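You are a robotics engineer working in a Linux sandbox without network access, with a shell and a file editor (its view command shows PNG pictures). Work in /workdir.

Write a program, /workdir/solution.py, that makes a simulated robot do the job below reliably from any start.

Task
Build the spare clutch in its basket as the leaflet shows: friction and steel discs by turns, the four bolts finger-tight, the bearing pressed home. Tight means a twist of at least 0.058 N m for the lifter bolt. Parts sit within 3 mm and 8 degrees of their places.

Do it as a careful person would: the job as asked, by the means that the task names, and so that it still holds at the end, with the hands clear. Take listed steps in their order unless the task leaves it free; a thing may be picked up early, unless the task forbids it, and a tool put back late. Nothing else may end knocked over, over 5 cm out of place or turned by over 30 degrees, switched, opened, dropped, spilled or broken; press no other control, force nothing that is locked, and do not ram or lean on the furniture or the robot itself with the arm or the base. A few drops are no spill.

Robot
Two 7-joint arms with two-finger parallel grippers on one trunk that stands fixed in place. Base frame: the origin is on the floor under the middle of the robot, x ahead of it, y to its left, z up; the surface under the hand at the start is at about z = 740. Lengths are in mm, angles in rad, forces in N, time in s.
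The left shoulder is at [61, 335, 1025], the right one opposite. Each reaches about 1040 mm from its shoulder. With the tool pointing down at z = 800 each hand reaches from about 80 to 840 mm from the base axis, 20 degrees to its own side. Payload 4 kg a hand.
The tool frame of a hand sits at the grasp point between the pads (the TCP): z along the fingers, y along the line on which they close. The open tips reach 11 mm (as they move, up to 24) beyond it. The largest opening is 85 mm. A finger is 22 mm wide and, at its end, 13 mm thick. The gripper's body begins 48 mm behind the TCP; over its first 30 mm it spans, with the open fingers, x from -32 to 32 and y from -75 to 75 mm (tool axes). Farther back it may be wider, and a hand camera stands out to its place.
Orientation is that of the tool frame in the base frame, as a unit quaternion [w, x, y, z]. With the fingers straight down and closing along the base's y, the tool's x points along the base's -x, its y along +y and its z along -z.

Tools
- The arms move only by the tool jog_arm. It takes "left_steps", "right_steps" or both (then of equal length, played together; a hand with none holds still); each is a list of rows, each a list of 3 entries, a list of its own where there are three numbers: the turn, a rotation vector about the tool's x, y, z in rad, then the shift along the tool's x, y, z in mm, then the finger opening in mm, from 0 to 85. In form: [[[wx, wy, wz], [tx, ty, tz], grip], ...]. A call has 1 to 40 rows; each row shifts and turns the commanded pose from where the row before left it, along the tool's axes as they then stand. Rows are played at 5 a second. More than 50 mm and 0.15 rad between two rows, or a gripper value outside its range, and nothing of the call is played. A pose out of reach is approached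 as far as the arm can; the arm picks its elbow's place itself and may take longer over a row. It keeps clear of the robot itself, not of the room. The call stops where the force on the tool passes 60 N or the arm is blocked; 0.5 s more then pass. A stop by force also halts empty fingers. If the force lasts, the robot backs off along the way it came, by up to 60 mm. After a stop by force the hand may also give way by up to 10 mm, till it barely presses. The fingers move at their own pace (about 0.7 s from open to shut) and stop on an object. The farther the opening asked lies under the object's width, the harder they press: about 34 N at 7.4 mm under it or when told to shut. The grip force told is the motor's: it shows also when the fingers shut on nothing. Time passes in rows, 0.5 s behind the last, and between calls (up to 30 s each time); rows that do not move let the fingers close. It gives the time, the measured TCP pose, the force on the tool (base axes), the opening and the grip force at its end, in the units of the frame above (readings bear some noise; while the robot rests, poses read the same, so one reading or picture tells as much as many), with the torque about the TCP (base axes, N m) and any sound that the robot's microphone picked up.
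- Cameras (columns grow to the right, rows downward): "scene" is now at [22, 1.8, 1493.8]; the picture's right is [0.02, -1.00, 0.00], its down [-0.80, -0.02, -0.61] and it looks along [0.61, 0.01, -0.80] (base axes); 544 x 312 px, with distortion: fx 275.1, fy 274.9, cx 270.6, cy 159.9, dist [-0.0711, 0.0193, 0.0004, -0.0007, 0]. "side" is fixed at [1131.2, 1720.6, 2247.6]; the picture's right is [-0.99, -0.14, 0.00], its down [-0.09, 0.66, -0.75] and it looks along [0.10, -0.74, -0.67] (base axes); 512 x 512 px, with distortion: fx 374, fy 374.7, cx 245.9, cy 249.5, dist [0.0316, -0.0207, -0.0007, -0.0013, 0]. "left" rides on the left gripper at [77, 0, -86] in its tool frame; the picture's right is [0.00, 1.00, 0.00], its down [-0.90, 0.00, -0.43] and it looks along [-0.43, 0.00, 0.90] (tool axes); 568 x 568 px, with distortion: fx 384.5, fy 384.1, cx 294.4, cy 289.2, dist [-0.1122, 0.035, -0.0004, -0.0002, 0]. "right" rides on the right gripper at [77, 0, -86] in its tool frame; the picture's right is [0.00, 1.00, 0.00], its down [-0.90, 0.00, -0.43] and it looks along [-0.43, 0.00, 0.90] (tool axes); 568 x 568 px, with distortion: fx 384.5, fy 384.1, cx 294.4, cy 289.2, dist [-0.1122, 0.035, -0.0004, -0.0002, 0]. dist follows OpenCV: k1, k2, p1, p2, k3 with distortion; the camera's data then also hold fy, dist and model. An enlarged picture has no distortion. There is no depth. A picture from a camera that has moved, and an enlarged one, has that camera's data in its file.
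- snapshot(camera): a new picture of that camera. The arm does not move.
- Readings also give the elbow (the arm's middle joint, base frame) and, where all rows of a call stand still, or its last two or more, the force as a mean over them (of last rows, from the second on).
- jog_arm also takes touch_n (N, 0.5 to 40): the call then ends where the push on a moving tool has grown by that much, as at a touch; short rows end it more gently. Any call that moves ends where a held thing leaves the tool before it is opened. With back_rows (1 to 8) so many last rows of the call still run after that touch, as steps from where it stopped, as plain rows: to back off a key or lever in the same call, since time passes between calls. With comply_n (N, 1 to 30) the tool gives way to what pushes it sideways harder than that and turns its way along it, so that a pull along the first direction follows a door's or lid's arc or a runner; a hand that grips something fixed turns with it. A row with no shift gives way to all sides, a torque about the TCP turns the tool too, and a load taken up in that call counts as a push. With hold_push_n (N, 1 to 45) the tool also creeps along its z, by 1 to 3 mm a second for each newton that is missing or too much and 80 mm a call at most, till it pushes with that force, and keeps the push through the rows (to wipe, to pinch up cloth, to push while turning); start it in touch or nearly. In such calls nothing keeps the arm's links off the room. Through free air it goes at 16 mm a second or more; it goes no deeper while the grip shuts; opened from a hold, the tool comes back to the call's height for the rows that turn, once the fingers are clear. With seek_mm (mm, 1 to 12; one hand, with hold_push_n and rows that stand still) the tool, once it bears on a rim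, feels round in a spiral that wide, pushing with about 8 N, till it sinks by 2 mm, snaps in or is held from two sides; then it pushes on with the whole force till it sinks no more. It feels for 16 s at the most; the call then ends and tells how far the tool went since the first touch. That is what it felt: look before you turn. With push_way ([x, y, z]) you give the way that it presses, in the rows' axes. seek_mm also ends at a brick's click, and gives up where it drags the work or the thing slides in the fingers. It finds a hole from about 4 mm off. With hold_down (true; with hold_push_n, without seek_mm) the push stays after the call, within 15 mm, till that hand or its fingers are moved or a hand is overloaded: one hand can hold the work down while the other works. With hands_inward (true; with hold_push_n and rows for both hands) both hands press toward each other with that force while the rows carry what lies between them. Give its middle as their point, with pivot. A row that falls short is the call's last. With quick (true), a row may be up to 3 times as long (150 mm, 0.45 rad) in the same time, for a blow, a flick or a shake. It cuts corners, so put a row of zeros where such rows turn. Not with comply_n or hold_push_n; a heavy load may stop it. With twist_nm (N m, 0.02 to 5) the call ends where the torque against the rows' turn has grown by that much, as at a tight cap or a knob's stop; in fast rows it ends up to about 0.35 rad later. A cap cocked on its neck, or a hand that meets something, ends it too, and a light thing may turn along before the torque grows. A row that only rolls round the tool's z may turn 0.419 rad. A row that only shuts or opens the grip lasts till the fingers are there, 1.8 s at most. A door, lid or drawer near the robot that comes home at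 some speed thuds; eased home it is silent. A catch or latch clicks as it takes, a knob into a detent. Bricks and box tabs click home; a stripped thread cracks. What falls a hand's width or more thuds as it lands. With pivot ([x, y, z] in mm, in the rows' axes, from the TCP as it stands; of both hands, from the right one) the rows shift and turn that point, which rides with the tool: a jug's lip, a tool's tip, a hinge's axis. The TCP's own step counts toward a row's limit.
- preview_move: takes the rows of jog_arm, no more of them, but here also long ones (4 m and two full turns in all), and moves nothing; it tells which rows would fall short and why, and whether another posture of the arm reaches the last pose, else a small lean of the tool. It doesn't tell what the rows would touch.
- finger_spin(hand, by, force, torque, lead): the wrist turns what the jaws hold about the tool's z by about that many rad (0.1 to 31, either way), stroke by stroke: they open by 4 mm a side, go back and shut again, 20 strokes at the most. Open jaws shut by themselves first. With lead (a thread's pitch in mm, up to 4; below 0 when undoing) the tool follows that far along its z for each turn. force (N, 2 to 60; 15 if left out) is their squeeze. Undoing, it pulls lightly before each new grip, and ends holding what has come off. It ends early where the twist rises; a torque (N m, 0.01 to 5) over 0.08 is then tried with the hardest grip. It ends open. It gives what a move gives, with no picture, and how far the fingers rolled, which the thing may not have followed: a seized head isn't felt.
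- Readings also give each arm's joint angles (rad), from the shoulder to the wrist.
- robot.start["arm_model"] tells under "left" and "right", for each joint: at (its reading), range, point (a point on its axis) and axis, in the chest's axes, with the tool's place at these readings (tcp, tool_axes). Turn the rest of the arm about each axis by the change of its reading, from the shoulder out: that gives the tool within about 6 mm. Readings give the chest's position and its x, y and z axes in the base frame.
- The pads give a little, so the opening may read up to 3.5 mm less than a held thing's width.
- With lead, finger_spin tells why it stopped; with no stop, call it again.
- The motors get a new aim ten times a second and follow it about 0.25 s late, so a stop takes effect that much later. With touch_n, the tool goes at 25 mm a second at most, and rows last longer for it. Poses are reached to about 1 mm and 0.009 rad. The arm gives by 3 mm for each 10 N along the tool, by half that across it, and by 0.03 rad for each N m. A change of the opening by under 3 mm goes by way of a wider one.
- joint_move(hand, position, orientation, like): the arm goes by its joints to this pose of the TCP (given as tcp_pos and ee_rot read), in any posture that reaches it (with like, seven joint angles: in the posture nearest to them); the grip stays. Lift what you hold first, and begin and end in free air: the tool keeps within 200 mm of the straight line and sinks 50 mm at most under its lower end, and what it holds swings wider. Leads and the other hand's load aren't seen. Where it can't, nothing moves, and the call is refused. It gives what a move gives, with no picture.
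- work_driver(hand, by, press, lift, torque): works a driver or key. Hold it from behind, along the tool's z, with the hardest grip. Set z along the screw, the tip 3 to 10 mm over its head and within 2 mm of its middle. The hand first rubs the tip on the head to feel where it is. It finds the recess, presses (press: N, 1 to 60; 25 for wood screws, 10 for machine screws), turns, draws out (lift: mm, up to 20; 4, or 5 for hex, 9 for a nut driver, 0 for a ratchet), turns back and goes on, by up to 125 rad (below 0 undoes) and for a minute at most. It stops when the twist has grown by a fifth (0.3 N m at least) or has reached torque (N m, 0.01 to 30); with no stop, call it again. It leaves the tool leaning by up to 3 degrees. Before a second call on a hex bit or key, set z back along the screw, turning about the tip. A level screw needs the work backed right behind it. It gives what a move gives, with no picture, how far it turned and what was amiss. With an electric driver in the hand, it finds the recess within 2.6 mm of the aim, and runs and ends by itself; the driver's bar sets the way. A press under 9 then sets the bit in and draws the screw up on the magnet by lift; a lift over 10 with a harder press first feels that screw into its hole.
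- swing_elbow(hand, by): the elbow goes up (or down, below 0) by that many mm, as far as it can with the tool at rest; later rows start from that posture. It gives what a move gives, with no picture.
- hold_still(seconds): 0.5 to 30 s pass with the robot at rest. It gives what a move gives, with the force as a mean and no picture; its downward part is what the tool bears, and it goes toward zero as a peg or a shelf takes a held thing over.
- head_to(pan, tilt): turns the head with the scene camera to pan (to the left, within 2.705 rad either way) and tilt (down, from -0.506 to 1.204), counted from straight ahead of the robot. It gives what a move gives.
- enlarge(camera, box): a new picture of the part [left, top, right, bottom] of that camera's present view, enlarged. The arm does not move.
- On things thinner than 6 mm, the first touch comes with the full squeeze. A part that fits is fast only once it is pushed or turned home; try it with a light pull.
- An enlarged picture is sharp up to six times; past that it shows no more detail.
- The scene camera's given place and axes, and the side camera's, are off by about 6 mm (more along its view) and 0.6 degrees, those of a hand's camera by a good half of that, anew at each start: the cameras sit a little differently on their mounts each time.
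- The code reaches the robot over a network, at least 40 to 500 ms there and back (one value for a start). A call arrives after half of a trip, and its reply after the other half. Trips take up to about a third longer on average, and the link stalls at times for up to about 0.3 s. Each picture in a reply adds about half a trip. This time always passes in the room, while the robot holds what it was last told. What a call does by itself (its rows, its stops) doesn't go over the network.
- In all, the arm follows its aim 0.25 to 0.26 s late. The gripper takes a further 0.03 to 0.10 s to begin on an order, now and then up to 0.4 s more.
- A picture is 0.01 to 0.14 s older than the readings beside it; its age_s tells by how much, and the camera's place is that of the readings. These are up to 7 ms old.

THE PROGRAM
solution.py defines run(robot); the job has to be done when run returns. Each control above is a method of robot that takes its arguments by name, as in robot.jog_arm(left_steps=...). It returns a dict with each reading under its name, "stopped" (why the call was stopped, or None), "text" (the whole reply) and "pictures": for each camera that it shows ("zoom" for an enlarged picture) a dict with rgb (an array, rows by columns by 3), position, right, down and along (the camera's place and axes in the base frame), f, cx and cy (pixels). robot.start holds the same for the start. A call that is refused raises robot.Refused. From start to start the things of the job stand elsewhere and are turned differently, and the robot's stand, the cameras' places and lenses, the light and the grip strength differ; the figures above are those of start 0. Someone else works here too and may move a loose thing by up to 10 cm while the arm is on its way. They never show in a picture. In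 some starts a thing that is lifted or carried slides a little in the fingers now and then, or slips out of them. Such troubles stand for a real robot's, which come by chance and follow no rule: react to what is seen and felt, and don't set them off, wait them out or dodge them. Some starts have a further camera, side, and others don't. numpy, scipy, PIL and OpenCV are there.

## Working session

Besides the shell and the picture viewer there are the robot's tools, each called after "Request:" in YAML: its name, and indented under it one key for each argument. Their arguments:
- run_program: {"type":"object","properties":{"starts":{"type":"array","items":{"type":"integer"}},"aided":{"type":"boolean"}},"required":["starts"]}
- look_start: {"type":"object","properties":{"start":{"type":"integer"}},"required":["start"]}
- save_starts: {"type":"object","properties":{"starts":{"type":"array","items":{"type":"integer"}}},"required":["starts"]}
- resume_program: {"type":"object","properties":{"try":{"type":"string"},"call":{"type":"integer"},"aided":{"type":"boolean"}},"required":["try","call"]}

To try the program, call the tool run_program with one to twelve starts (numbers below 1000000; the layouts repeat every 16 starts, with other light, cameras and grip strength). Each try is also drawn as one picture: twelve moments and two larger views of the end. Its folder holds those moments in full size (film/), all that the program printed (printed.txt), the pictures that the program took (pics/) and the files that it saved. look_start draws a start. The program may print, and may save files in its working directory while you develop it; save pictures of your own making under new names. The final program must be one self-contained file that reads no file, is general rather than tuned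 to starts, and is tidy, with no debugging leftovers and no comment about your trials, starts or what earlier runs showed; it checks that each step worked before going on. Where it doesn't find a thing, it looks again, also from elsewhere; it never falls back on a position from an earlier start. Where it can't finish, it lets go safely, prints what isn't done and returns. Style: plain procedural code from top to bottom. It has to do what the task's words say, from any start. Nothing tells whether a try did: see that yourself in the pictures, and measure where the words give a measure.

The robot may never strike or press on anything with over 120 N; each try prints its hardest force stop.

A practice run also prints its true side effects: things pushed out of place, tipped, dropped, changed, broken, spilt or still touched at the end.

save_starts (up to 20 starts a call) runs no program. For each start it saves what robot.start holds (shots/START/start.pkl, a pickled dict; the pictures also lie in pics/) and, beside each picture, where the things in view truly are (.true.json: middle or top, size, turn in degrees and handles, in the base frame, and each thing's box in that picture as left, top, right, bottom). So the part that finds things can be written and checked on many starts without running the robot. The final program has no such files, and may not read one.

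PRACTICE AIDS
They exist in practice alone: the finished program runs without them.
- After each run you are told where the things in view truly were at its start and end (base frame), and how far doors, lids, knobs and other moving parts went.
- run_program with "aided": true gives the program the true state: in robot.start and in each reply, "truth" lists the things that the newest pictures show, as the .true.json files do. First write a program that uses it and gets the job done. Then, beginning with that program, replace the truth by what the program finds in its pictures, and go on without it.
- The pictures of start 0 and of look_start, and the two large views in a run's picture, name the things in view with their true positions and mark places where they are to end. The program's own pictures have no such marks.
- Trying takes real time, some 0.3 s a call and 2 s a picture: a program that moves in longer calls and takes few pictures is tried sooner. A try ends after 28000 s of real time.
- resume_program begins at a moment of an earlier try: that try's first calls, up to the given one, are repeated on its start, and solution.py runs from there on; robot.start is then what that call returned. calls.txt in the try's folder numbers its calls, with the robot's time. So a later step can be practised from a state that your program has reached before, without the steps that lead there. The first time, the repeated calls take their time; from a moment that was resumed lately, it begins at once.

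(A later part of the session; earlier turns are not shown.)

```bash
cd /workdir; cat src/10_head* src/20_shapes* src/25_parts*
```

```text
"""Builds the spare clutch in its basket, in the order that the leaflet shows.

Lengths are in mm and poses are 4 x 4 matrices.  A part's own frame has its
origin in the middle of its underside and z along its axis; the bench frame is
the basket's, with its origin on the table top.
"""
import re

import cv2
import numpy as np
from scipy import fft
from scipy.optimize import least_squares
from scipy.spatial.transform import Rotation

HANDS = ('left', 'right')
state = {}


class Trouble(Exception):
    """A step did not work out."""


class NoWay(Trouble):
    """The arm cannot be brought to a pose."""


class NoGrip(Trouble):
    """No grip suits a part as it lies."""


# ---------------------------------------------------------------- poses

def shift(x=0.0, y=0.0, z=0.0):
    pose = np.eye(4)
    pose[:3, 3] = x, y, z
    return pose


def screw(move):
    """The pose for a shift followed by a rotation vector, six numbers in all."""
    pose = shift(*move[:3])
    pose[:3, :3] = cv2.Rodrigues(np.array(move[3:6], float))[0]
    return pose


def turn(axis, degrees):
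    return screw(np.radians(degrees) * np.eye(6)[3 + 'xyz'.index(axis)])


def inverse(pose):
    return np.linalg.inv(pose)


def moved(pose, points):
    return np.asarray(points, float) @ pose[:3, :3].T + pose[:3, 3]


def placed(pose, position):
    """The pose with its origin put at the position."""
    return shift(*(position - pose[:3, 3])) @ pose


def about(pose, move):
    """The pose shifted and turned along the base axes, about its own origin."""
    return placed(screw(move) @ pose, pose[:3, 3] + move[:3])


def rotation_vector(pose):
    return Rotation.from_matrix(pose[..., :3, :3]).as_rotvec()


def lean(pose):
    """Degrees between the pose's z and the vertical."""
    return np.degrees(np.arccos(np.clip(pose[2, 2], -1, 1)))


def heading(pose):
    return np.degrees(np.arctan2(pose[1, 0] - pose[0, 1], pose[0, 0] + pose[1, 1]))


def wrapped(degrees, period):
    return (degrees + period / 2) % period - period / 2


def apart(a, b):
    """Level distance between the origins of two poses."""
    return np.hypot(*(a[:2, 3] - b[:2, 3]))


DOWN = turn('y', 180)


# ---------------------------------------------------------------- shapes

CELL = 0.2


def circle(radius, x=0.0, y=0.0, corners=72, first=0.0):
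    angles = np.radians(first + np.arange(corners) * 360 / corners)
    return np.c_[x + radius * np.cos(angles), y + radius * np.sin(angles)]


def repeated(outline, times):
    """The closed outline that this piece makes when it is repeated round the axis."""
    piece = np.c_[outline, np.zeros(len(outline))]
    return np.vstack([moved(turn('z', 360 * k / times), piece)[:, :2] for k in range(times)])


def toothed(inner, outer, width, teeth):
    """A circle with square teeth (or slots, where outer is the smaller radius)."""
    root = np.arcsin(width / 2 / inner)
    angles = np.linspace(root, 2 * np.pi / teeth - root, 7)
    tip = np.sqrt(outer ** 2 - width ** 2 / 4)
    return repeated(np.vstack([[[tip, -width / 2], [tip, width / 2]],
                               inner * np.c_[np.cos(angles), np.sin(angles)]]), teeth)


def cells(shape, points):
    index = np.rint((points[..., :2] + shape['radius'] + 2) / CELL).astype(int)
    index = np.clip(index, 0, len(shape['top']) - 1)
    return index[..., 1], index[..., 0]


def shape_of(*layers, dull=()):
    """Height maps and edges of a part, given as (outline, bottom, top) painted one over another.

    The layers whose numbers are in dull hide what is behind them but show no edges to rely on.
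    """
    radius = max(np.hypot(*outline.T).max() for outline, _, _ in layers)
    size = int((2 * radius + 4) / CELL) + 1
    shape = dict(radius=radius, height=max(top for _, _, top in layers), walls=[], sights={},
                 bottom=np.full((size, size), 999, np.float32), top=np.full((size, size), -999, np.float32))
    for outline, bottom, top in layers:
        corners = [np.rint((outline + radius + 2) / CELL * 16).astype(np.int32)]
        cv2.fillPoly(shape['bottom'], corners, bottom if top > bottom else 999, shift=4)
        cv2.fillPoly(shape['top'], corners, top if top > bottom else -999, shift=4)
    shape['spacing'] = np.clip(radius / 25, 0.5, 2.0)
    rims = []
    for outline in [layer[0] for number, layer in enumerate(layers) if number not in dull]:
        sides = np.roll(outline, -1, 0) - outline
        run = np.r_[0, np.cumsum(np.hypot(*sides.T))]
        at = np.arange(0.5, int(run[-1] / shape['spacing'])) * run[-1] / int(run[-1] / shape['spacing'])
        side = np.searchsorted(run, at) - 1
        along = sides[side] / np.hypot(*sides[side].T)[:, None]
        points = outline[side] + along * (at - run[side])[:, None]
        outward = 0.35 * np.c_[along[:, 1], -along[:, 0]]
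        for face, sign in (('top', 1), ('bottom', -1)):
            inside, outside = (sign * shape[face][cells(shape, points + way * outward)] for way in (-1, 1))
            proud, sunk = np.maximum(inside, outside), np.minimum(inside, outside)
            for level, shows in ((proud, proud - sunk > 0.05), (sunk, (proud - sunk > 2.5) & (sunk > -999))):
                rims.append(np.c_[points, sign * level, along, 0 * level][shows])
        inside, outside = cells(shape, points - outward), cells(shape, points + outward)
        low, high = np.median(shape['bottom'][inside]), np.median(shape['top'][inside])
        around_low, around_high = np.median(shape['bottom'][outside]), np.median(shape['top'][outside])
        for start, end in {(max(low, around_high), high), (low, min(high, around_low))}:
            if end - start > 4:
                shape['walls'].append((outline, np.arange(start + 1, end - 0.5, shape['spacing'])))
    shape['rims'] = np.vstack(rims)
    shape['top'] = cv2.erode(shape['top'], np.ones((3, 3)))
    shape['bottom'] = cv2.dilate(shape['bottom'], np.ones((3, 3)))
    return shape


def edges_seen(shape, eye):
    """Points and directions of the edges that show from the eye, all in the part's frame."""
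    edges = [shape['rims']]
    for outline, levels in shape['walls']:
        side, sight = np.roll(outline, -1, 0) - outline, eye[:2] - outline
        facing = side[:, 0] * sight[:, 1] > side[:, 1] * sight[:, 0]
        for x, y in outline[facing != np.roll(facing, 1)]:
            edges.append([[x, y, z, 0, 0, 1] for z in levels])
    edges = np.vstack(edges)
    sight = eye - edges[:, :3]
    sight /= np.linalg.norm(sight, axis=1, keepdims=True)
    depth = np.where(sight[:, 2] > 0, shape['height'] - edges[:, 2], edges[:, 2])
    length = np.clip(depth / (np.abs(sight[:, 2]) + 1e-6), 1, 2 * shape['radius'] + shape['height'])
    probes = edges[:, None, :3] + sight[:, None] * np.linspace(0.7, length, 22).T[..., None]
    cell = cells(shape, probes)
    covered = (probes[..., 2] < shape['top'][cell] - 0.1) & (probes[..., 2] > shape['bottom'][cell] + 0.1)
    shown = ~covered.any(1) & (np.abs((sight * edges[:, 3:]).sum(1)) < 0.97)
    across = np.linalg.svd(eye[None])[2][1:]
    spots = np.rint(sight[shown] @ across.T * np.linalg.norm(eye) / shape['spacing']) @ [1, 4096]
    edges = edges[shown][np.unique(spots, return_index=True)[1]]
    return edges[:, :3], edges[:, 3:]



def edges_roughly_seen(shape, eye):
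    """The edges that show from about that way, worked out once for each way."""
    way = tuple(np.rint(12 * eye / np.linalg.norm(eye)))
    if way not in shape['sights']:
        shape['sights'][way] = edges_seen(shape, 22 * np.array(way))
    return shape['sights'][way]


# ---------------------------------------------------------------- the parts

def ring(radii, levels, corners=36):
    return np.vstack([np.c_[circle(radius, corners=corners), np.full(corners, level)]
                      for radius in radii for level in levels])


def resting(middle, period, step, *ways):
    """Poses of a part at rest, for ways given as (height of its middle, lean, degrees between headings)."""
    return [shift(z=height) @ turn('z', toward) @ turn('y', slope) @ turn('z', yaw) @ shift(z=-middle)
            for height, slope, between in ways for toward in range(0, 360, between) for yaw in range(0, period, step)]


def tumbled(middle, period, step, slopes, between):
    """Poses of a part with its middle at the origin that lean every way by these slopes."""
    counts = [max(1, round(360 * np.sin(np.radians(slope)) / between)) for slope in slopes]
    return resting(middle, period, step, *[(0, slope, -(-360 // count)) for slope, count in zip(slopes, counts)])


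def tip_reach(opening):
    """How far the fingertips stand out beyond the TCP."""
    return np.sqrt(57 ** 2 - (opening / 2 - 6) ** 2) - 33


def grips(widths, tips, tilts, slides=(0,), rises=(0,), yaws=(0,), climb=0, sinks=(0,), cost=0, steepest=180):
    """Ways to hold a part, with the openings (holding, taking, letting go) in widths.

    The fingertips' middle is at one of the poses in tips, turned by a yaw about the part's axis or raised a little.
    The hand is tilted about the line on which it closes, which makes the tips climb, slid along the pads and sunk in.
    The grips serve for a part that leans by no more than steepest.
    """
    width, opening, release = widths
    return [dict(width=width, opening=opening, release=release, steepest=steepest,
                 cost=cost + 0.25 * abs(tilt) + 0.8 * abs(slide) + 0.3 * abs(yaw) + 2 * rise ** 2 - sink,
                 tool=turn('z', yaw) @ tip @ shift(z=rise + climb * np.tan(np.radians(abs(tilt))))
                 @ DOWN @ turn('y', tilt) @ shift(slide, 0, sink - tip_reach(width)))
            for tip in tips for tilt in either_way(*tilts) for slide in either_way(*slides)
            for yaw in either_way(*yaws) for rise in rises for sink in sinks]


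def either_way(*amounts):
    return sorted({*amounts, *(-amount for amount in amounts)}, key=abs)


def at_posts(radius, bottom, top):
    return [(circle(radius, x, y, 24), bottom, top) for x, y in POSTS]


POSTS = circle(27, corners=4, first=45)
TILTS, SLIDES = (0, 12, 24, 36, 48), (0, 3.5, 7)
RED, ORANGE, SEAL, GOLD, BLUE = (1, -0.27), (1, -0.02), (1, -0.17), (1, 0.34), (-1, 0.0)
LEAFLET = shift(243) @ turn('y', 29)
FOOT = np.array([[70, -75], [70, 75], [-70, 75], [-70, -75]])
LOBE = np.vstack([[[21, 0]], circle(9.45, *POSTS[0], corners=24, first=-22.5)[:10]])
CENTRE_LAYERS = (circle(52), 11, 13.7), (circle(39.1), 0, 4), (circle(13.2), 0, 24), (circle(8.6), 0, 0)
ON_RACK = (13, 0, 360), (1, 0, 360), (8, 9, 45)

# What is known of each part:
#   shape, tint, paint   its edges, its colour and the points that show the colour
#   glimpse, sure        the score that is worth a closer look, and the support that shows it in its seat
#   lies, tumbles        the poses in which it may lie on the table, and those in which it may land elsewhere
#   props                leaning poses from which it tips over right side up
#   tubes                (x, y, inner, outer, bottom, top) that fill it, as an obstacle
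#   period, two_ended    the degrees after which it looks the same, and whether it does so upside down
#   grips, makeshifts    the ways to hold it for its seat, and further ones that will do to move it aside
#   entry, drop          the height over the bench at which it enters, and how far over its seat it may be let go
#   play, lean           how far beside its seat and how slanted it may end
BASKET = dict(
    shape=shape_of((FOOT, 0, 6), (circle(66), 0, 30), (circle(60), 0, 60), (circle(52), 0, 38),
                   (circle(8.25), 0, 57.5), (circle(6.7), 0, 59.5),
                   *[(circle(5.7, x, y, 6, 30), 0, 10.7) for x in (-59, 59) for y in (-64, 64)], dull=(1, 2, 3)),
    tint=RED, paint=np.array([[x, y, 6] for x in range(-66, 67, 6) for y in range(-72, 73, 6) if np.hypot(x, y) > 72]),
    tubes=[(0, 0, 0, 67, 0, 38), (0, 0, 54, 59, 0, 60), (0, 0, 0, 8.3, 0, 60)])
PLATE = dict(
    name='four-post plate',
    shape=shape_of((circle(52), 0, 5), (circle(8.6), 0, 0), *at_posts(5.5, 0, 40), *at_posts(3, 0, 25)),
    tint=None, paint=ring([48], [5]), glimpse=0.3, sure=0.55,
    lies=resting(20, 90, 6, (20, 0, 360)), tumbles=tumbled(20, 90, 23, (0, 10, 20, 30), 11),
    tubes=[(0, 0, 0, 52, 0, 5)] + [(x, y, 0, 5.5, 0, 40) for x, y in POSTS], period=90,
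    grips=grips((65, 78, 72), [shift(z=22) @ turn('z', 45)], TILTS[:4]),
    makeshifts=grips((49, 80, 70), [shift(z=22)], TILTS, yaws=(0, 15, 30)),
    entry=60, drop=0, play=2.4, lean=2.5)
FRICTION = dict(
    name='friction disc', shape=shape_of((toothed(53, 58, 11, 8), 0, 3), (circle(43.1), 0, 0)),
    tint=ORANGE, paint=ring([46, 50], [3]), glimpse=0.8, sure=0.42,
    lies=resting(1.5, 45, 9, *ON_RACK), tumbles=tumbled(1.5, 45, 23, range(0, 61, 10), 11),
    tubes=[(0, 0, 43, 58, 0, 3)], period=45,
    grips=grips((15, 24, 21), [shift(0, y, -4) for y in (-50, 50)], (0, 8, 16, 24), rises=(0, 2, 4.2),
                yaws=(0, 4, 8, 12), climb=-4),
    makeshifts=grips((12, 26, 22), [shift(0, y, 0) for y in (-49, 49)], TILTS, yaws=(0, 11, 22), sinks=(1, 4)),
    entry=60, drop=26, play=2.4, lean=2.5)
STEEL = dict(
    name='steel disc', shape=shape_of((circle(53), 0, 1.6), (circle(42.5), 0, 0)),
    tint=None, paint=ring([48], [1.6]), glimpse=0.3, sure=0.42,
    lies=resting(0.8, 15, 15, *ON_RACK), tumbles=tumbled(0.8, 15, 15, range(0, 61, 7), 8),
    tubes=[(0, 0, 42.5, 53, 0, 1.6)], period=15,
    grips=grips((10.7, 21, 17), [shift(0, y, -3) for y in (-47.5, 47.5)], (0, 6, 12, 18), rises=(0, 1.6, 3.2),
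                yaws=(0, 5), climb=-4),
    makeshifts=grips((10.7, 21, 17), [shift(0, y, 0) for y in (-47.5, 47.5)], TILTS[2:], sinks=(1, 4)),
    entry=60, drop=22, play=2.4, lean=2.5)
CENTRE = dict(
    name='clutch centre', shape=shape_of(*CENTRE_LAYERS, *at_posts(6.25, 0, 0)),
    tint=None, paint=ring([46], [14]), glimpse=0.3, sure=0.55,
    lies=resting(12, 90, 6, (12, 0, 360)), tumbles=tumbled(12, 90, 23, range(0, 61, 10), 11),
    tubes=[(0, 0, 0, 52, 0, 4), (0, 0, 39, 52, 0, 14), (0, 0, 0, 13.2, 0, 24)], period=90,
    grips=grips((26.5, 42, 34), [shift(z=10)], TILTS[:4], SLIDES, climb=5),
    makeshifts=grips((26.5, 38, 34), [shift(z=12)], TILTS, yaws=(0, 15, 30, 45), climb=5),
    entry=78, drop=3, play=2.4, lean=2.5)
CORE = dict(shape=shape_of(*CENTRE_LAYERS, *at_posts(5.5, 0, 34), *at_posts(3, 0, 19)), tubes=[])
SPRING = dict(
    name='spring', shape=shape_of((circle(8.85, corners=36), 0, 32), (circle(6.4, corners=36), 0, 0)),
    tint=BLUE, paint=ring([7.5], [4, 12, 20, 28], 12), glimpse=0.8, sure=0.42,
    lies=resting(16, 15, 15, (16, 0, 360), (9, 90, 10)), tumbles=tumbled(16, 15, 15, range(0, 91, 15), 15),
    tubes=[(0, 0, 0, 9, 0, 32)], period=15, two_ended=True,
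    grips=grips((17.5, 32, 24), [shift(z=22)], TILTS, SLIDES, (0, 2.5))
    + grips((17.5, 28, 24), [shift(z=26)], (60, 75, 90), sinks=(4, 7), cost=12),
    makeshifts=grips((17.5, 24, 24), [shift(z=z) for z in (16, 24, 32)], range(0, 91, 15), sinks=(3, 6)),
    entry=78, drop=14, play=2.4, lean=7)
LIFTER = dict(
    name='lifter plate',
    shape=shape_of((repeated(LOBE, 4), 5, 9), (circle(17), 0, 9), (circle(14.9), 0, 3), (circle(10), 0, 0),
                   *at_posts(3.45, 0, 0)),
    tint=GOLD, paint=np.vstack([ring([18], [9], 16), ring([33], [9], 8)[1::2]]), glimpse=0.8, sure=0.68,
    lies=resting(4.5, 90, 6, (4.5, 0, 360), (4.5, 180, 360)), props=resting(4.5, 90, 45, (30, 45, 30), (34, 60, 30)),
    tumbles=tumbled(4.5, 90, 15, (0, 15, 30, 45, 135, 150, 165, 180), 16),
    tubes=[(0, 0, 0, 18, 0, 9)] + [(k * x, k * y, 0, r, 5, 9) for x, y in POSTS for k, r in ((1, 9.5), (0.6, 13))],
    period=90,
    grips=grips((51.3, 66, 60), [shift(z=2.5)], (0, 6, 12))
    + grips((72, 84, 80), [shift(z=3.5) @ turn('z', 45)], TILTS, SLIDES, climb=3, cost=6),
    makeshifts=grips((71, 84, 80), [shift(z=3.5) @ turn('z', 45)], (*TILTS, 60), SLIDES, yaws=(0, 8), climb=3)
    + grips((49, 66, 60), [shift(z=3.5)], TILTS, SLIDES, yaws=(0, 15), climb=3, cost=40)
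    + grips((72, 84, 80), [shift(z=7) @ DOWN @ turn('z', 45)], (60,), (10,), sinks=(3,), cost=20),
    entry=80, drop=1, play=1.4, lean=3.5)
BOLT = dict(
    name='bolt', shape=shape_of((circle(6.4, corners=36), 11.6, 13.1), (circle(5.65, corners=6), 11.6, 21.3),
                                (circle(2.95, corners=24), 0, 21.3)),
    tint='dark', paint=ring([3.5], [13, 16, 19], 8), glimpse=0.6, sure=0.42,
    lies=resting(13, 60, 15, (13, 0, 360))
    + resting(13, 60, 30, (12, 27, 30), (6.5, 73, 12), (6.3, 99, 12), (8.3, 180, 360)),
    tumbles=tumbled(10.6, 60, 60, range(0, 181, 20), 18),
    tubes=[(0, 0, 0, 6.4, 0, 13.1), (0, 0, 0, 5.7, 0, 21.3)], period=60,
    grips=grips((10, 24, 18), [shift(z=13.8)], TILTS, SLIDES, (0, 2.5), (0, 15, 30), climb=3.5, steepest=65)
    + grips((10, 24, 18), [shift(z=25.7)], (73, 82, 90), sinks=(3, 5, 7), cost=-20)
    + grips((10, 24, 18), [shift(z=25.7)], (90,), sinks=(1.5,), cost=-8),
    makeshifts=grips((10, 20, 18), [shift(z=z) for z in (6, 16, 24)], range(0, 151, 15), yaws=(0, 20), sinks=(3,))
    + grips((10, 17, 17), [shift(z=z) for z in (4, 17)], range(45, 136, 15), (8,), yaws=(0, 20), sinks=(2,), cost=20),
    entry=84, drop=2, play=2.4, lean=12)
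BEARING = dict(
    name='bearing',
    shape=shape_of((circle(13.8), 0, 8), (circle(11.5), 0, 7.7), (circle(8.2), 0, 8), (circle(6), 0, 0)),
    tint=SEAL, paint=ring([9.8], [8], 24), glimpse=0.8, sure=0.42,
    lies=resting(4, 15, 15, (4, 0, 360)), tumbles=tumbled(4, 15, 15, range(0, 91, 15), 15),
    tubes=[(0, 0, 0, 14, 0, 8)], period=15, two_ended=True,
    grips=grips((27, 42, 34), [shift(z=2.5)], TILTS, SLIDES, climb=3),
    makeshifts=grips((27, 36, 34), [shift(z=z) for z in (4, 8)], range(0, 91, 15), SLIDES, sinks=(3,)),
    entry=84, drop=2, play=2.4, lean=25)
PARTS = CENTRE, PLATE, FRICTION, STEEL, LIFTER, SPRING, BEARING, BOLT
```

```bash
cd /workdir; cat src/30_vision* src/40_arm*
```

```text
# ---------------------------------------------------------------- pictures

def view_of(picture, hand=None):
    """A picture without distortion, with its camera's pose as the robot tells it."""
    rgb = picture['rgb']
    lens = np.array([[picture['f'], 0, picture['cx']], [0, picture.get('fy', picture['f']), picture['cy']], [0, 0, 1]])
    if 'dist' in picture:
        rgb = cv2.undistort(rgb, lens, np.array(picture['dist']))
    camera = shift(*picture['position'])
    camera[:3, :3] = Rotation.from_matrix(np.c_[picture['right'], picture['down'], picture['along']]).as_matrix()
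    image = cv2.GaussianBlur(rgb.astype(np.float32), (0, 0), 0.9) + 25
    return dict(image=image, lens=lens, told=camera, hand=hand, clear=np.ones(rgb.shape[:2], np.float32))


def camera_of(view):
    return view['told'] @ state['mount'].get(view['hand'], np.eye(4))


def pixels(view, points):
    """Where points of the camera's frame lie in the picture."""
    spots = points @ view['lens'].T
    return spots[..., :2] / np.maximum(spots[..., 2:], 1)


def sample(image, spots):
    spots = np.atleast_3d(spots).astype(np.float32)
    return cv2.remap(image, spots[..., 0], spots[..., 1], cv2.INTER_LINEAR, borderMode=cv2.BORDER_CONSTANT)


def outline_in(view, shape, in_camera):
    """The part's edges that this view shows: points, pixels, unit normals and pixels per mm."""
    points, along = edges_seen(shape, inverse(in_camera)[:3, 3])
    spots = pixels(view, moved(in_camera, points))
    along = pixels(view, moved(in_camera, points + 0.1 * along)) - spots
    normals = np.c_[-along[:, 1], along[:, 0]] / (np.hypot(*along.T)[:, None] + 1e-9)
    shown = sample(view['clear'], spots[None])[0] > 0.99
    return points[shown], spots[shown], normals[shown], view['lens'][0, 0] / max(in_camera[2, 3], 50)


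def nearest_edges(view, spots, normals, reach):
    """Pixels from each spot to the likeliest edge along its normal, and how distinct that edge is."""
    steps = np.linspace(-1.5 * reach, 1.5 * reach, 2 * int(max(6, 1.5 * reach)) + 1)
    line = spots[:, None] + normals[:, None] * steps[:, None]
    across, sideways = normals[:, None], np.c_[normals[:, 1], -normals[:, 0]][:, None]
    slope = sum(sample(view['image'], line + k * sideways + across) - sample(view['image'], line + k * sideways - across)
                for k in (-2, 0, 2)) / 3
    drift = sample(view['image'], line + sideways) - sample(view['image'], line - sideways)
    gain = (sample(view['clear'], line) > 0.99) / (sample(view['image'], line).mean((1, 2))[:, None] + 1)
    strength = gain * np.linalg.norm(slope, axis=2)
    clean = np.maximum(strength - gain * np.linalg.norm(drift, axis=2), 0)
    before, middle, after = strength[:, :-2], strength[:, 1:-1], strength[:, 2:]
    merit = np.sqrt(clean[:, 1:-1]) * np.exp(-0.7 * (steps[1:-1] / reach) ** 2) * ((middle > before) & (middle >= after))
    rows, best = np.arange(len(spots)), merit.argmax(1)
    before, middle, after = before[rows, best], middle[rows, best], after[rows, best]
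    miss = steps[best + 1] + (steps[1] - steps[0]) * 0.5 * (after - before) / np.maximum(2 * middle - before - after, 1e-6)
    clean = clean[rows, best + 1] * (merit[rows, best] > 0)
    return miss, clean ** 2 / (clean ** 2 + 0.04 ** 2)


def fit_edges(shape, views, in_camera, spread, reaches, start=0):
    """Adjusts the unknowns of in_camera(unknowns, view) until the part's edges lie on those of the views.

    Returns them and, for each view, the share of the edges that it bears out.  Blur makes a part look a
    little larger or smaller than it is, so its apparent size is one more unknown.
    """
    def pose_in(view, unknowns):
        pose = in_camera(unknowns[:-1] * spread, view)
        return placed(pose, pose[:3, 3] * (1 + unknowns[-1] * 0.15 / shape['radius']))

    unknowns, count = np.r_[start / spread, 0], len(spread) + 1
    for reach in reaches:
        rows = []
        for view in views:
            points, spots, normals, scale = outline_in(view, shape, pose_in(view, unknowns))
            if len(points) < 12:
                return unknowns[:-1] * spread, np.zeros(len(views))
            miss, weight = nearest_edges(view, spots, normals, max(reach * scale, 2.0))
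            slopes = [((pixels(view, moved(pose_in(view, unknowns + nudge), points)) - spots) * normals).sum(1)
                      for nudge in 1e-3 * np.eye(count)]
            rows.append(np.c_[np.transpose(slopes) * 1e3 / scale, miss / scale, weight,
                              np.full(len(miss), max(reach / 2.5, 0.8 / scale))])
        slopes, (miss, weight, tolerance) = np.vstack(rows)[:, :count], np.vstack(rows)[:, count:].T
        step = np.zeros(count)
        for widen in (2, 1, 1, 1):
            trust = weight / (1 + ((miss - slopes @ step) / (widen * tolerance)) ** 2) ** 2 / (8 * tolerance ** 2)
            step = np.linalg.solve(slopes.T * trust @ slopes + np.eye(count), slopes.T * trust @ miss - unknowns)
        unknowns += step
    support = [row[:, -2] * np.exp(-0.25 * ((row[:, -3] - row[:, :count] @ step) / row[:, -1]) ** 2) for row in rows]
    return unknowns[:-1] * spread, np.array([share.mean() for share in support])


def tinted(image, tint, pitch):
    """How much each pixel looks like the tint: a hue, given as (warm or cold, greenness), or a small 'dark' spot."""
    warmth = image[..., 0] - image[..., 2]
    if tint == 'dark':
        light, half = image.max(2), int(14 / pitch)
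        ends = np.rint(circle(half, half, half, 12)).astype(int).tolist()
        lines = [cv2.line(np.zeros((2 * half + 1,) * 2, np.uint8), a, b, 1) for a, b in zip(ends, ends[6:])]
        shade = np.min([cv2.morphologyEx(light, cv2.MORPH_BLACKHAT, line, borderType=cv2.BORDER_REPLICATE) for line in lines], 0)
        return np.clip((shade - 0.05) / 0.25, 0, 1) * np.exp(-(warmth / 0.4) ** 4)
    greenness = image[..., 1] - (image[..., 0] + image[..., 2]) / 2
    return np.clip((tint[0] * warmth - 0.2) / 0.2, 0, 1) * np.exp(-((greenness - tint[0] * tint[1] * warmth) / 0.09) ** 2)


def plan_of(view, corner, size, pitch, tint):
    """The view laid on a level square from this corner: two layers of edge directions and one of the tint."""
    to_camera = inverse(camera_of(view))
    lay = view['lens'] @ np.c_[to_camera[:3, :2] * pitch, moved(to_camera, corner)]
    shrink = pitch * view['lens'][0, 0] / max((lay @ [size / 2, size / 2, 1])[2], 50)
    image = cv2.GaussianBlur(view['image'], (0, 0), 0.45 * shrink) if shrink > 1.5 else view['image']
    image, clear = (cv2.warpPerspective(layer, lay, (size, size), flags=cv2.INTER_LINEAR | cv2.WARP_INVERSE_MAP)
                    for layer in (np.log(image), view['clear']))
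    clear = (cv2.erode(clear, np.ones((3, 3))) > 0.99).astype(np.float32)
    gx, gy = cv2.Scharr(image, -1, 1, 0) / 16, cv2.Scharr(image, -1, 0, 1) / 16
    energy = (gx * gx + gy * gy).sum(2) + 0.15 ** 2
    colour = tinted(image, tint, pitch) if tint else 0 * clear
    layers = np.dstack([(gx * gx - gy * gy).sum(2) / energy, 2 * (gx * gy).sum(2) / energy, colour])
    return cv2.GaussianBlur(layers * clear[..., None], (0, 0), 0.7)


def on_level(eye, points, centre):
    """Where the eye sees the points on the level plane through the centre, counted from there."""
    return (eye + (points - eye) * (centre[2] - eye[2]) / (points[:, 2:] - eye[2]) - centre)[:, :2]


def sweep(part, views, poses, reach, pitch, colour=1.0):
    """Slides the part level from each of the poses, by up to reach, over the views; colour weighs its tint.

    Returns a square of scores for each pose, and the shift that belongs to each of its rows and columns.
    """
    shape, paint = part['shape'], part['paint']
    centre = np.mean([moved(pose, [0, 0, 0.6 * shape['height']]) for pose in poses], 0)
    steps, margin = int(reach / pitch), int((1.15 * shape['radius'] + 0.8 * shape['height'] + 4) / pitch)
    size, corner = fft.next_fast_len(2 * (steps + margin) + 1, True), centre - pitch * (steps + margin) * np.r_[1, 1, 0]
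    plans = [fft.rfft2(plan_of(view, corner, size, pitch, part['tint']).transpose(2, 0, 1)) for view in views]
    eyes, scores = [camera_of(view)[:3, 3] for view in views], []
    for pose in poses:
        spectrum = 0
        for eye, plan in zip(eyes, plans):
            points, along = edges_roughly_seen(shape, (eye - pose[:3, 3]) @ pose[:3, :3])
            count, marks = len(points), moved(pose, np.vstack([points, paint, points + 0.1 * along]))
            spots = on_level(eye, marks, centre) / pitch + margin
            way = 2 * np.arctan2(*(spots[-count:] - spots[:count]).T[::-1])
            cell = np.clip(np.rint(spots[:-count]).astype(int), 0, 2 * margin) @ [1, size]
            weights = np.r_[-np.cos(way) / count, -np.sin(way) / count, np.full(len(paint), colour / len(paint))]
            stencil = np.bincount(np.r_[cell[:count], cell[:count] + size ** 2, cell[count:] + 2 * size ** 2], weights,
                                  3 * size ** 2).astype(np.float32).reshape(3, size, size)
            spectrum = spectrum + (plan * fft.rfft2(stencil).conj()).sum(0)
        scores.append(fft.irfft2(spectrum, (size, size))[:2 * steps + 1, :2 * steps + 1] / len(views))
    return np.array(scores), (np.arange(2 * steps + 1) - steps) * pitch


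def best_matches(part, views, poses, reach, pitch, colour=1.0):
    """Each of the poses slid to where it matches best, with its score, the best first."""
    scores, offsets = sweep(part, views, poses, reach, pitch, colour)
    matches = []
    for score, pose in zip(scores, poses):
        row, column = np.unravel_index(score.argmax(), score.shape)
        matches.append((score.max(), shift(offsets[column], offsets[row]) @ pose))
    return sorted(matches, key=lambda match: -match[0])


# ---------------------------------------------------------------- the arms

DETOURS = (0, 0, 25), (0, 0, 60), (-70, 0, 30), (-70, 70, 60), (-70, -70, 60), (-150, 0, 60), (-130, 100, 110)


def call(control, **arguments):
    reply = getattr(state['robot'], control)(**arguments)
    state['now'].update(reply)
    return reply


def tool_pose(hand):
    pose = shift(*state['now'][hand + '_tcp_pos'] + state['bias'][hand])
    pose[:3, :3] = Rotation.from_quat(np.roll(state['now'][hand + '_ee_rot'], -1)).as_matrix()
    return pose


def opening_of(hand):
    return float(np.clip(state['now'][hand + '_grip_width'], 0, 85))


def angles_of(hand):
    return np.array(state['now'][hand + '_joint angles'])


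def arm_at(hand, angles):
    """Tool poses, joint places and joint axes for rows of joint angles."""
    model = state['model'][hand]
    pose = np.tile(state['chest'], (len(angles), 1, 1))
    places, axes = [], []
    for axis, point, at, angle in zip(model['axis'], model['point'], model['at'], angles.T):
        axis = np.array(axis) / np.linalg.norm(axis)
        places.append(pose[:, :3, :3] @ point + pose[:, :3, 3])
        axes.append(pose[:, :3, :3] @ axis)
        joint = np.tile(np.eye(4), (len(angles), 1, 1))
        joint[:, :3, :3] = Rotation.from_rotvec(np.outer(angle - at, axis)).as_matrix()
        joint[:, :3, 3] = point - joint[:, :3, :3] @ point
        pose = pose @ joint
    tool = shift(*model['tcp'])
    tool[:3, :3] = Rotation.from_matrix(np.transpose(model['tool_axes'])).as_matrix()
    return pose @ tool, np.stack(places, 1), np.stack(axes, 1)


def postures(hand, goals):
    """Joint angles, elbow straight up, for each tool pose, and the room left to the joints (-1 if out of reach)."""
    goals = np.reshape(goals, (-1, 4, 4))
    _, places, axes = arm_at(hand, np.zeros((1, 7)))
    outward = goals[:, :3, 3] - 310 * goals[:, :3, 2] - places[0, 0]
    angles = np.tile([0, 0.7, 0, 1.3, 0, 1.1, 0], (len(goals), 1))
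    angles[:, 0] = np.sign(axes[0, 0, 2]) * np.arctan2(outward[:, 1], outward[:, 0])
    tools, _, axes = arm_at(hand, angles)
    offset = np.linalg.inv(tools) @ goals
    angles[:, 6] = np.sign(axes[0, 6] @ tools[0, :3, 2]) * np.arctan2(offset[:, 1, 0] - offset[:, 0, 1],
                                                                     offset[:, 0, 0] + offset[:, 1, 1])
    for _ in range(18):
        tools, places, axes = arm_at(hand, angles)
        error = np.c_[goals[:, :3, 3] - tools[:, :3, 3], 300 * rotation_vector(goals @ np.linalg.inv(tools))]
        slopes = np.dstack([np.cross(axes, tools[:, None, :3, 3] - places), 300 * axes])
        slopes[:, 2] = 0
        step = np.linalg.solve(slopes @ slopes.transpose(0, 2, 1) + 100 * np.eye(7), slopes @ error[..., None])[..., 0]
        angles += step / np.maximum(1, np.abs(step).max(1, keepdims=True) / 0.4)
    angles = np.radians(wrapped(np.degrees(angles), 360))
    low, high = np.transpose(state['model'][hand]['range'])
    room = np.c_[angles - low, high - angles, angles[:, 3] - 0.35].min(1)
    return angles, np.where(np.linalg.norm(error, axis=1) < 1, room, -1)


def hand_balls(opening):
    """Balls (x, y, z, radius in the tool frame) that fill the hand; the big ones include a margin."""
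    half, tip = opening / 2, tip_reach(opening)
    section = (2, 2), (6.5, 2), (11, 6), (2, 12), (6.5, 12), (11, 14), (2, 24), (11, 24)
    balls = [(x, side * (half + y), tip - z, 2) for side in (-1, 1) for x in (-9, -3, 3, 9) for y, z in section]
    balls += [(0, side * y, z, radius) for side in (-1, 1)
              for y, z, radius in ((half + 12, tip - 48, 20), (48, -52, 26), (45, -82, 28))]
    balls += [(-45, y, z, 28) for y in (-20, 20) for z in (-100, -122)] + [(85, 0, -95, 30), (0, 0, -85, 42)]
    return np.array(balls + [(0, 0, z, radius) for z, radius in ((-135, 54), (-190, 54), (-250, 60), (-310, 60))])


def block(pose, x, y, top):
    """An obstacle: a box over these ranges of the pose's x and y, from its z = 0 up to top."""
    return inverse(pose @ shift(np.mean(x), np.mean(y))), np.array([np.ptp(x), np.ptp(y)]) / 2, 0, 0, top


def tube(pose, inner, outer, top):
    """An obstacle: a tube round the pose's z."""
    return inverse(pose), np.zeros(2), inner, outer, top


def gap_to(obstacle, points):
    into, half, inner, outer, top = obstacle
    points = moved(into, points)
    x, y = np.abs(points[..., 0]) - half[0], np.abs(points[..., 1]) - half[1]
    flat = np.hypot(np.maximum(x, 0), np.maximum(y, 0)) + np.minimum(np.maximum(x, y), 0)
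    across = np.maximum(flat - outer, inner - flat if inner else -np.inf)
    along = np.maximum(points[..., 2] - top, -points[..., 2])
    return np.hypot(np.maximum(across, 0), np.maximum(along, 0)) + np.minimum(np.maximum(across, along), 0)


def clearances(tools, balls, obstacles):
    """For each tool pose, the gap (up to 15) between the balls that ride with it and each obstacle."""
    centres = balls[:, :3] @ tools[:, :3, :3].transpose(0, 2, 1) + tools[:, None, :3, 3]
    middles = centres.mean(0)
    reaches = np.linalg.norm(centres - middles, axis=2).max(0) + balls[:, 3]
    gaps = np.full((len(tools), len(obstacles)), 15.0)
    for number, obstacle in enumerate(obstacles):
        near = gap_to(obstacle, middles) - reaches < 15
        if near.any():
            gaps[:, number] = (gap_to(obstacle, centres[:, near]) - balls[near, 3]).min(1, initial=15)
    return gaps


def lowest(tools, balls):
    """For each tool pose, the height of the lowest of its balls over the bench."""
    return (tools[..., 2, :3] @ balls[:, :3].T + tools[..., 2, 3:] - balls[:, 3]).min(-1) - state['bench'][2, 3]


def rest_of(hand):
    """Where the hand waits while the other one works: beside its own shoulder, well above the bench."""
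    return shift(330, 360 if hand == 'left' else -320, state['bench'][2, 3] + 230)


def surroundings(hand):
    """The wall beside the bench, the partition and the leaflet behind it, the other hand and the robot's trunk."""
    bench, other = state['bench'], HANDS[hand == 'left']
    return [block(bench, (-900, 900), (-900, -568), 1500), block(bench, (450, 900), (-900, 900), 700),
            block(bench @ LEAFLET, (0, 150), (-215, 215), 305), tube(lifted(rest_of(other), -50), 0, 120, 600),
            block(shift(), (-300, 40), (-200, 200), 1150)]


def obstacles(hand, but=None):
    """All that a hand must not touch: the surroundings, the bench with its racks and bolt block, and the parts."""
    bench = state['bench']
    fixed = [block(lifted(bench, -100), (-900, 900), (-900, 900), 100), block(bench, (-70, 70), (-75, 75), 6),
             block(bench, (-77, 77), (-402, -368), 17.6)]
    fixed += [tube(bench @ shift(x, y), 0, 6, 11) for x in (-59, 59) for y in (-64, 64)]
    for x, y, half in ((-20, 250, 130), (150, 175, 204)):
        for side in (-1, 1):
            fixed += [block(bench @ shift(x + side * 31, y), (-4, 4), (-half, half), 12),
                      block(bench @ shift(x, y + side * (half - 4)), (-35, 35), (-4, 4), 12)]
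    return surroundings(hand) + fixed + [tube(thing['pose'] @ shift(x, y, bottom), inner, outer, top - bottom)
                                         for thing in state['things'] + state['built'] if thing is not but
                                         for x, y, inner, outer, bottom, top in thing['part']['tubes']]


def clutch_top():
    """The height of what is built, over the bench."""
    tops = [thing['pose'][2, 3] + thing['part']['shape']['height'] for thing in state['built']]
    return max(tops) - state['bench'][2, 3]


def work_layer():
    """The layer of loose parts on the bench, and the clutch that stands out of it."""
    bench = state['bench']
    return [block(lifted(bench, -100), (-900, 900), (-900, 900), 142),
            tube(bench, 0, 66, 60), tube(bench, 0, 38, clutch_top())]


def airspace(hand):
    """What a hand keeps out of on its way."""
    return surroundings(hand) + work_layer()


def lifted(pose, height):
    return shift(z=height) @ pose


def jog(hand, goal=None, opening=None, pace=30, **guards):
    """Moves the tool on a straight line, by pace in a row, or works the fingers.  Returns why it was stopped, if so."""
    start = state['aim'][hand]
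    goal = start if goal is None else goal
    if opening is not None:
        state['grip'][hand] = float(opening)
    way, turning = goal[:3, 3] - start[:3, 3], rotation_vector(inverse(start) @ goal)
    count = int(np.clip(np.ceil(max(np.linalg.norm(way) / pace, np.linalg.norm(turning) / 0.06)), 1, 40))
    frames = [(start @ screw([0, 0, 0, *turning * k / count]))[:3, :3] for k in range(count)]
    rows = [[(turning / count).tolist(), (way / count @ frame).tolist(), state['grip'][hand]] for frame in frames]
    stopped = call('jog_arm', **{hand + '_steps': rows}, **guards)['stopped']
    astray = np.linalg.norm(tool_pose(hand)[:3, 3] - goal[:3, 3]) > 5
    state['aim'][hand] = tool_pose(hand) if stopped or astray else goal
    return stopped


def bear_down(hand, force, rows, **options):
    """Lets the tool creep straight down until it pushes with this force, for so many rows."""
    still = [[0, 0, 0], [0, 0, 0], state['grip'][hand]]
    call('jog_arm', **{hand + '_steps': [still] * rows}, hold_push_n=force,
         push_way=(-tool_pose(hand)[2, :3]).tolist(), **options)
    state['aim'][hand] = tool_pose(hand)


def swing(hand, goal, angles, halvings=0):
    """Moves the tool to the goal by the joints, which end near these angles; if refused, in halves.

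    Tells whether it got there.
    """
    quaternion = np.roll(Rotation.from_matrix(goal[:3, :3]).as_quat(), 1)
    try:
        stopped = call('joint_move', hand=hand, position=(goal[:3, 3] - state['bias'][hand]).tolist(),
                       orientation=quaternion.tolist(), like=angles.tolist())['stopped']
    except state['robot'].Refused:
        halfway = (angles_of(hand) + angles) / 2
        return (halvings > 0 and swing(hand, arm_at(hand, halfway[None])[0][0], halfway, halvings - 1)
                and swing(hand, goal, angles, halvings - 1))
    state['aim'][hand] = tool_pose(hand) if stopped else goal
    if stopped:
        raise Trouble(f'the {hand} arm was stopped on its way ({stopped})')
    return True


def settle(hand, goal):
    """Brings the tool through free air to a goal near by."""
    if not swing(hand, goal, angles_of(hand)):
        jog(hand, goal, pace=4, touch_n=8)


def rise(hand, height):
    """Takes the tool straight up.  After a push this needs more than one go, as the arm first gives the push up."""
    goal = lifted(state['aim'][hand], height)
    for _ in range(3):
        stopped = jog(hand, goal, pace=10)
        if stopped:
            raise Trouble(f'the {hand} hand was stopped as it rose ({stopped})')
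        if state['aim'][hand] is goal:
            break


def load_balls(hand):
    """The hand's balls, with rings of them round what it holds."""
    balls = hand_balls(opening_of(hand))
    if hand in state['held']:
        rim = moved(state['held'][hand]['in hand'], hull_of(state['held'][hand]['part']))
        balls = np.vstack([balls, np.c_[rim, np.full(len(rim), 3)]])
    return balls


def hull_of(part, margin=0):
    return ring([part['shape']['radius'] + margin], [0, part['shape']['height']], 12)


def route_is_clear(hand, stops, balls):
    """Whether hand and elbow keep in the airspace on the way through these postures, as well as they do at its ends."""
    path = np.vstack([np.linspace(start, end, 20) for start, end in zip(stops, stops[1:])])
    tools, places, _ = arm_at(hand, path)
    elbows, around = np.array([shift(*place) for place in places[:, 3]]), airspace(hand)
    gaps = np.c_[clearances(tools, balls, around), clearances(elbows, np.array([[0, 0, 0, 60]]), around)]
    return (gaps > np.minimum(gaps[[0, -1]].min(0) - 2, 5)).all()


def above_all(pose, balls):
    """The pose raised, if need be, until the balls clear the loose parts and the clutch."""
    tools = np.array([lifted(pose, height) for height in range(0, 160, 4)])
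    return tools[np.argmax(clearances(tools, balls, work_layer()).min(1) > 10)]


def travel(hand, goal):
    """Takes the tool up out of the parts, and across by a clear route to the goal, or to just above it."""
    if state['active'] != hand:
        park(state['active'])
        state['active'] = hand
    balls = load_balls(hand)
    start, end = above_all(state['aim'][hand], balls), above_all(goal, balls)
    if not np.allclose(start, state['aim'][hand]):
        rise(hand, start[2, 3] - state['aim'][hand][2, 3])
    if np.allclose(start, end):
        return
    middle = placed(start, (start[:3, 3] + end[:3, 3]) / 2), placed(end, (start[:3, 3] + end[:3, 3]) / 2)
    poses = np.array([end] + [shift(*away) @ pose for pose in (start, *middle, end) for away in DETOURS])
    lengths = np.r_[0, np.tile(np.linalg.norm(DETOURS, axis=1), 4)]
    angles, room = postures(hand, poses)
    vias = 1 + np.flatnonzero(room[1:] > 0.05)
    routes = [[0]] + [[via, 0] for via in vias]
    routes += [[one, other, 0] for one in vias for other in vias if one <= len(poses) // 2 < other]
    tries = 3 * (room[0] > 0.01)
    for route in sorted(routes, key=lambda route: lengths[route].sum() + 30 * len(route)):
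        if tries and route_is_clear(hand, [angles_of(hand), *angles[route]], balls):
            if all(swing(hand, poses[stop], angles[stop], 3) for stop in route):
                return
            tries -= 1
    state['barred'][hand].append(goal)
    raise NoWay(f'there is no clear way for the {hand} arm')


def barred(hand, goals):
    """For each tool pose, how many times the hand has failed to get to one like it."""
    return sum((np.linalg.norm(goals[:, :3, 3] - pose[:3, 3], axis=1) < 90)
               & (np.linalg.norm(goals[:, :3, :3] - pose[:3, :3], axis=(1, 2)) < 0.6) for pose in state['barred'][hand])


def travel_to_best(hand, goals, costs):
    """Travels to the cheapest of the goals that the arm can get to.  Returns its number."""
    for _ in range(5 * np.isfinite(costs.min())):
        best = np.argmin(costs + 100 * barred(hand, np.array(goals)))
        try:
            travel(hand, goals[best])
            return best
        except NoWay as trouble:
            print(f'Going elsewhere: {trouble}.')
    raise NoWay(f'the {hand} hand cannot be brought there')


def park(hand):
    state['active'] = hand
    spots = [rest_of(hand) @ shift(0, y) @ turn('z', yaw) @ DOWN for y in (0, -20, 20) for yaw in range(0, 360, 30)]
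    travel_to_best(hand, spots, efforts(hand, spots, load_balls(hand), airspace(hand)))


def efforts(hand, goals, balls, around, headroom=0):
    """What each tool pose costs in joint travel, stretch and nearness to what is around; inf where it cannot be had.

    With headroom, the arm has to reach that far above the pose as well.
    """
    goals, costs = np.array(goals), np.full(len(goals), np.inf)
    left = np.flatnonzero(lowest(goals, balls) > -1.2)
    if len(left):
        gaps = clearances(goals[left], balls, around)
        left, gaps = left[gaps.min(1) > -1.2], gaps[gaps.min(1) > -1.2]
    if len(left):
        angles, room = postures(hand, [goals[left], lifted(goals[left], headroom)][:1 + (headroom > 0)])
        angles, room = angles[:len(left)], room.reshape(-1, len(left)).min(0)
        cost = 3 * np.abs(angles - angles_of(hand)).max(1) + 30 * np.maximum(0.3 - room, 0)
        nearness = 2 * np.maximum(2 - gaps, 0) ** 2 + 0.5 * np.maximum(5 - gaps, 0)
        costs[left] = np.where(room > 0.1, cost + nearness.max(1) + 0.1 * nearness.sum(1), np.inf)
    return costs
```

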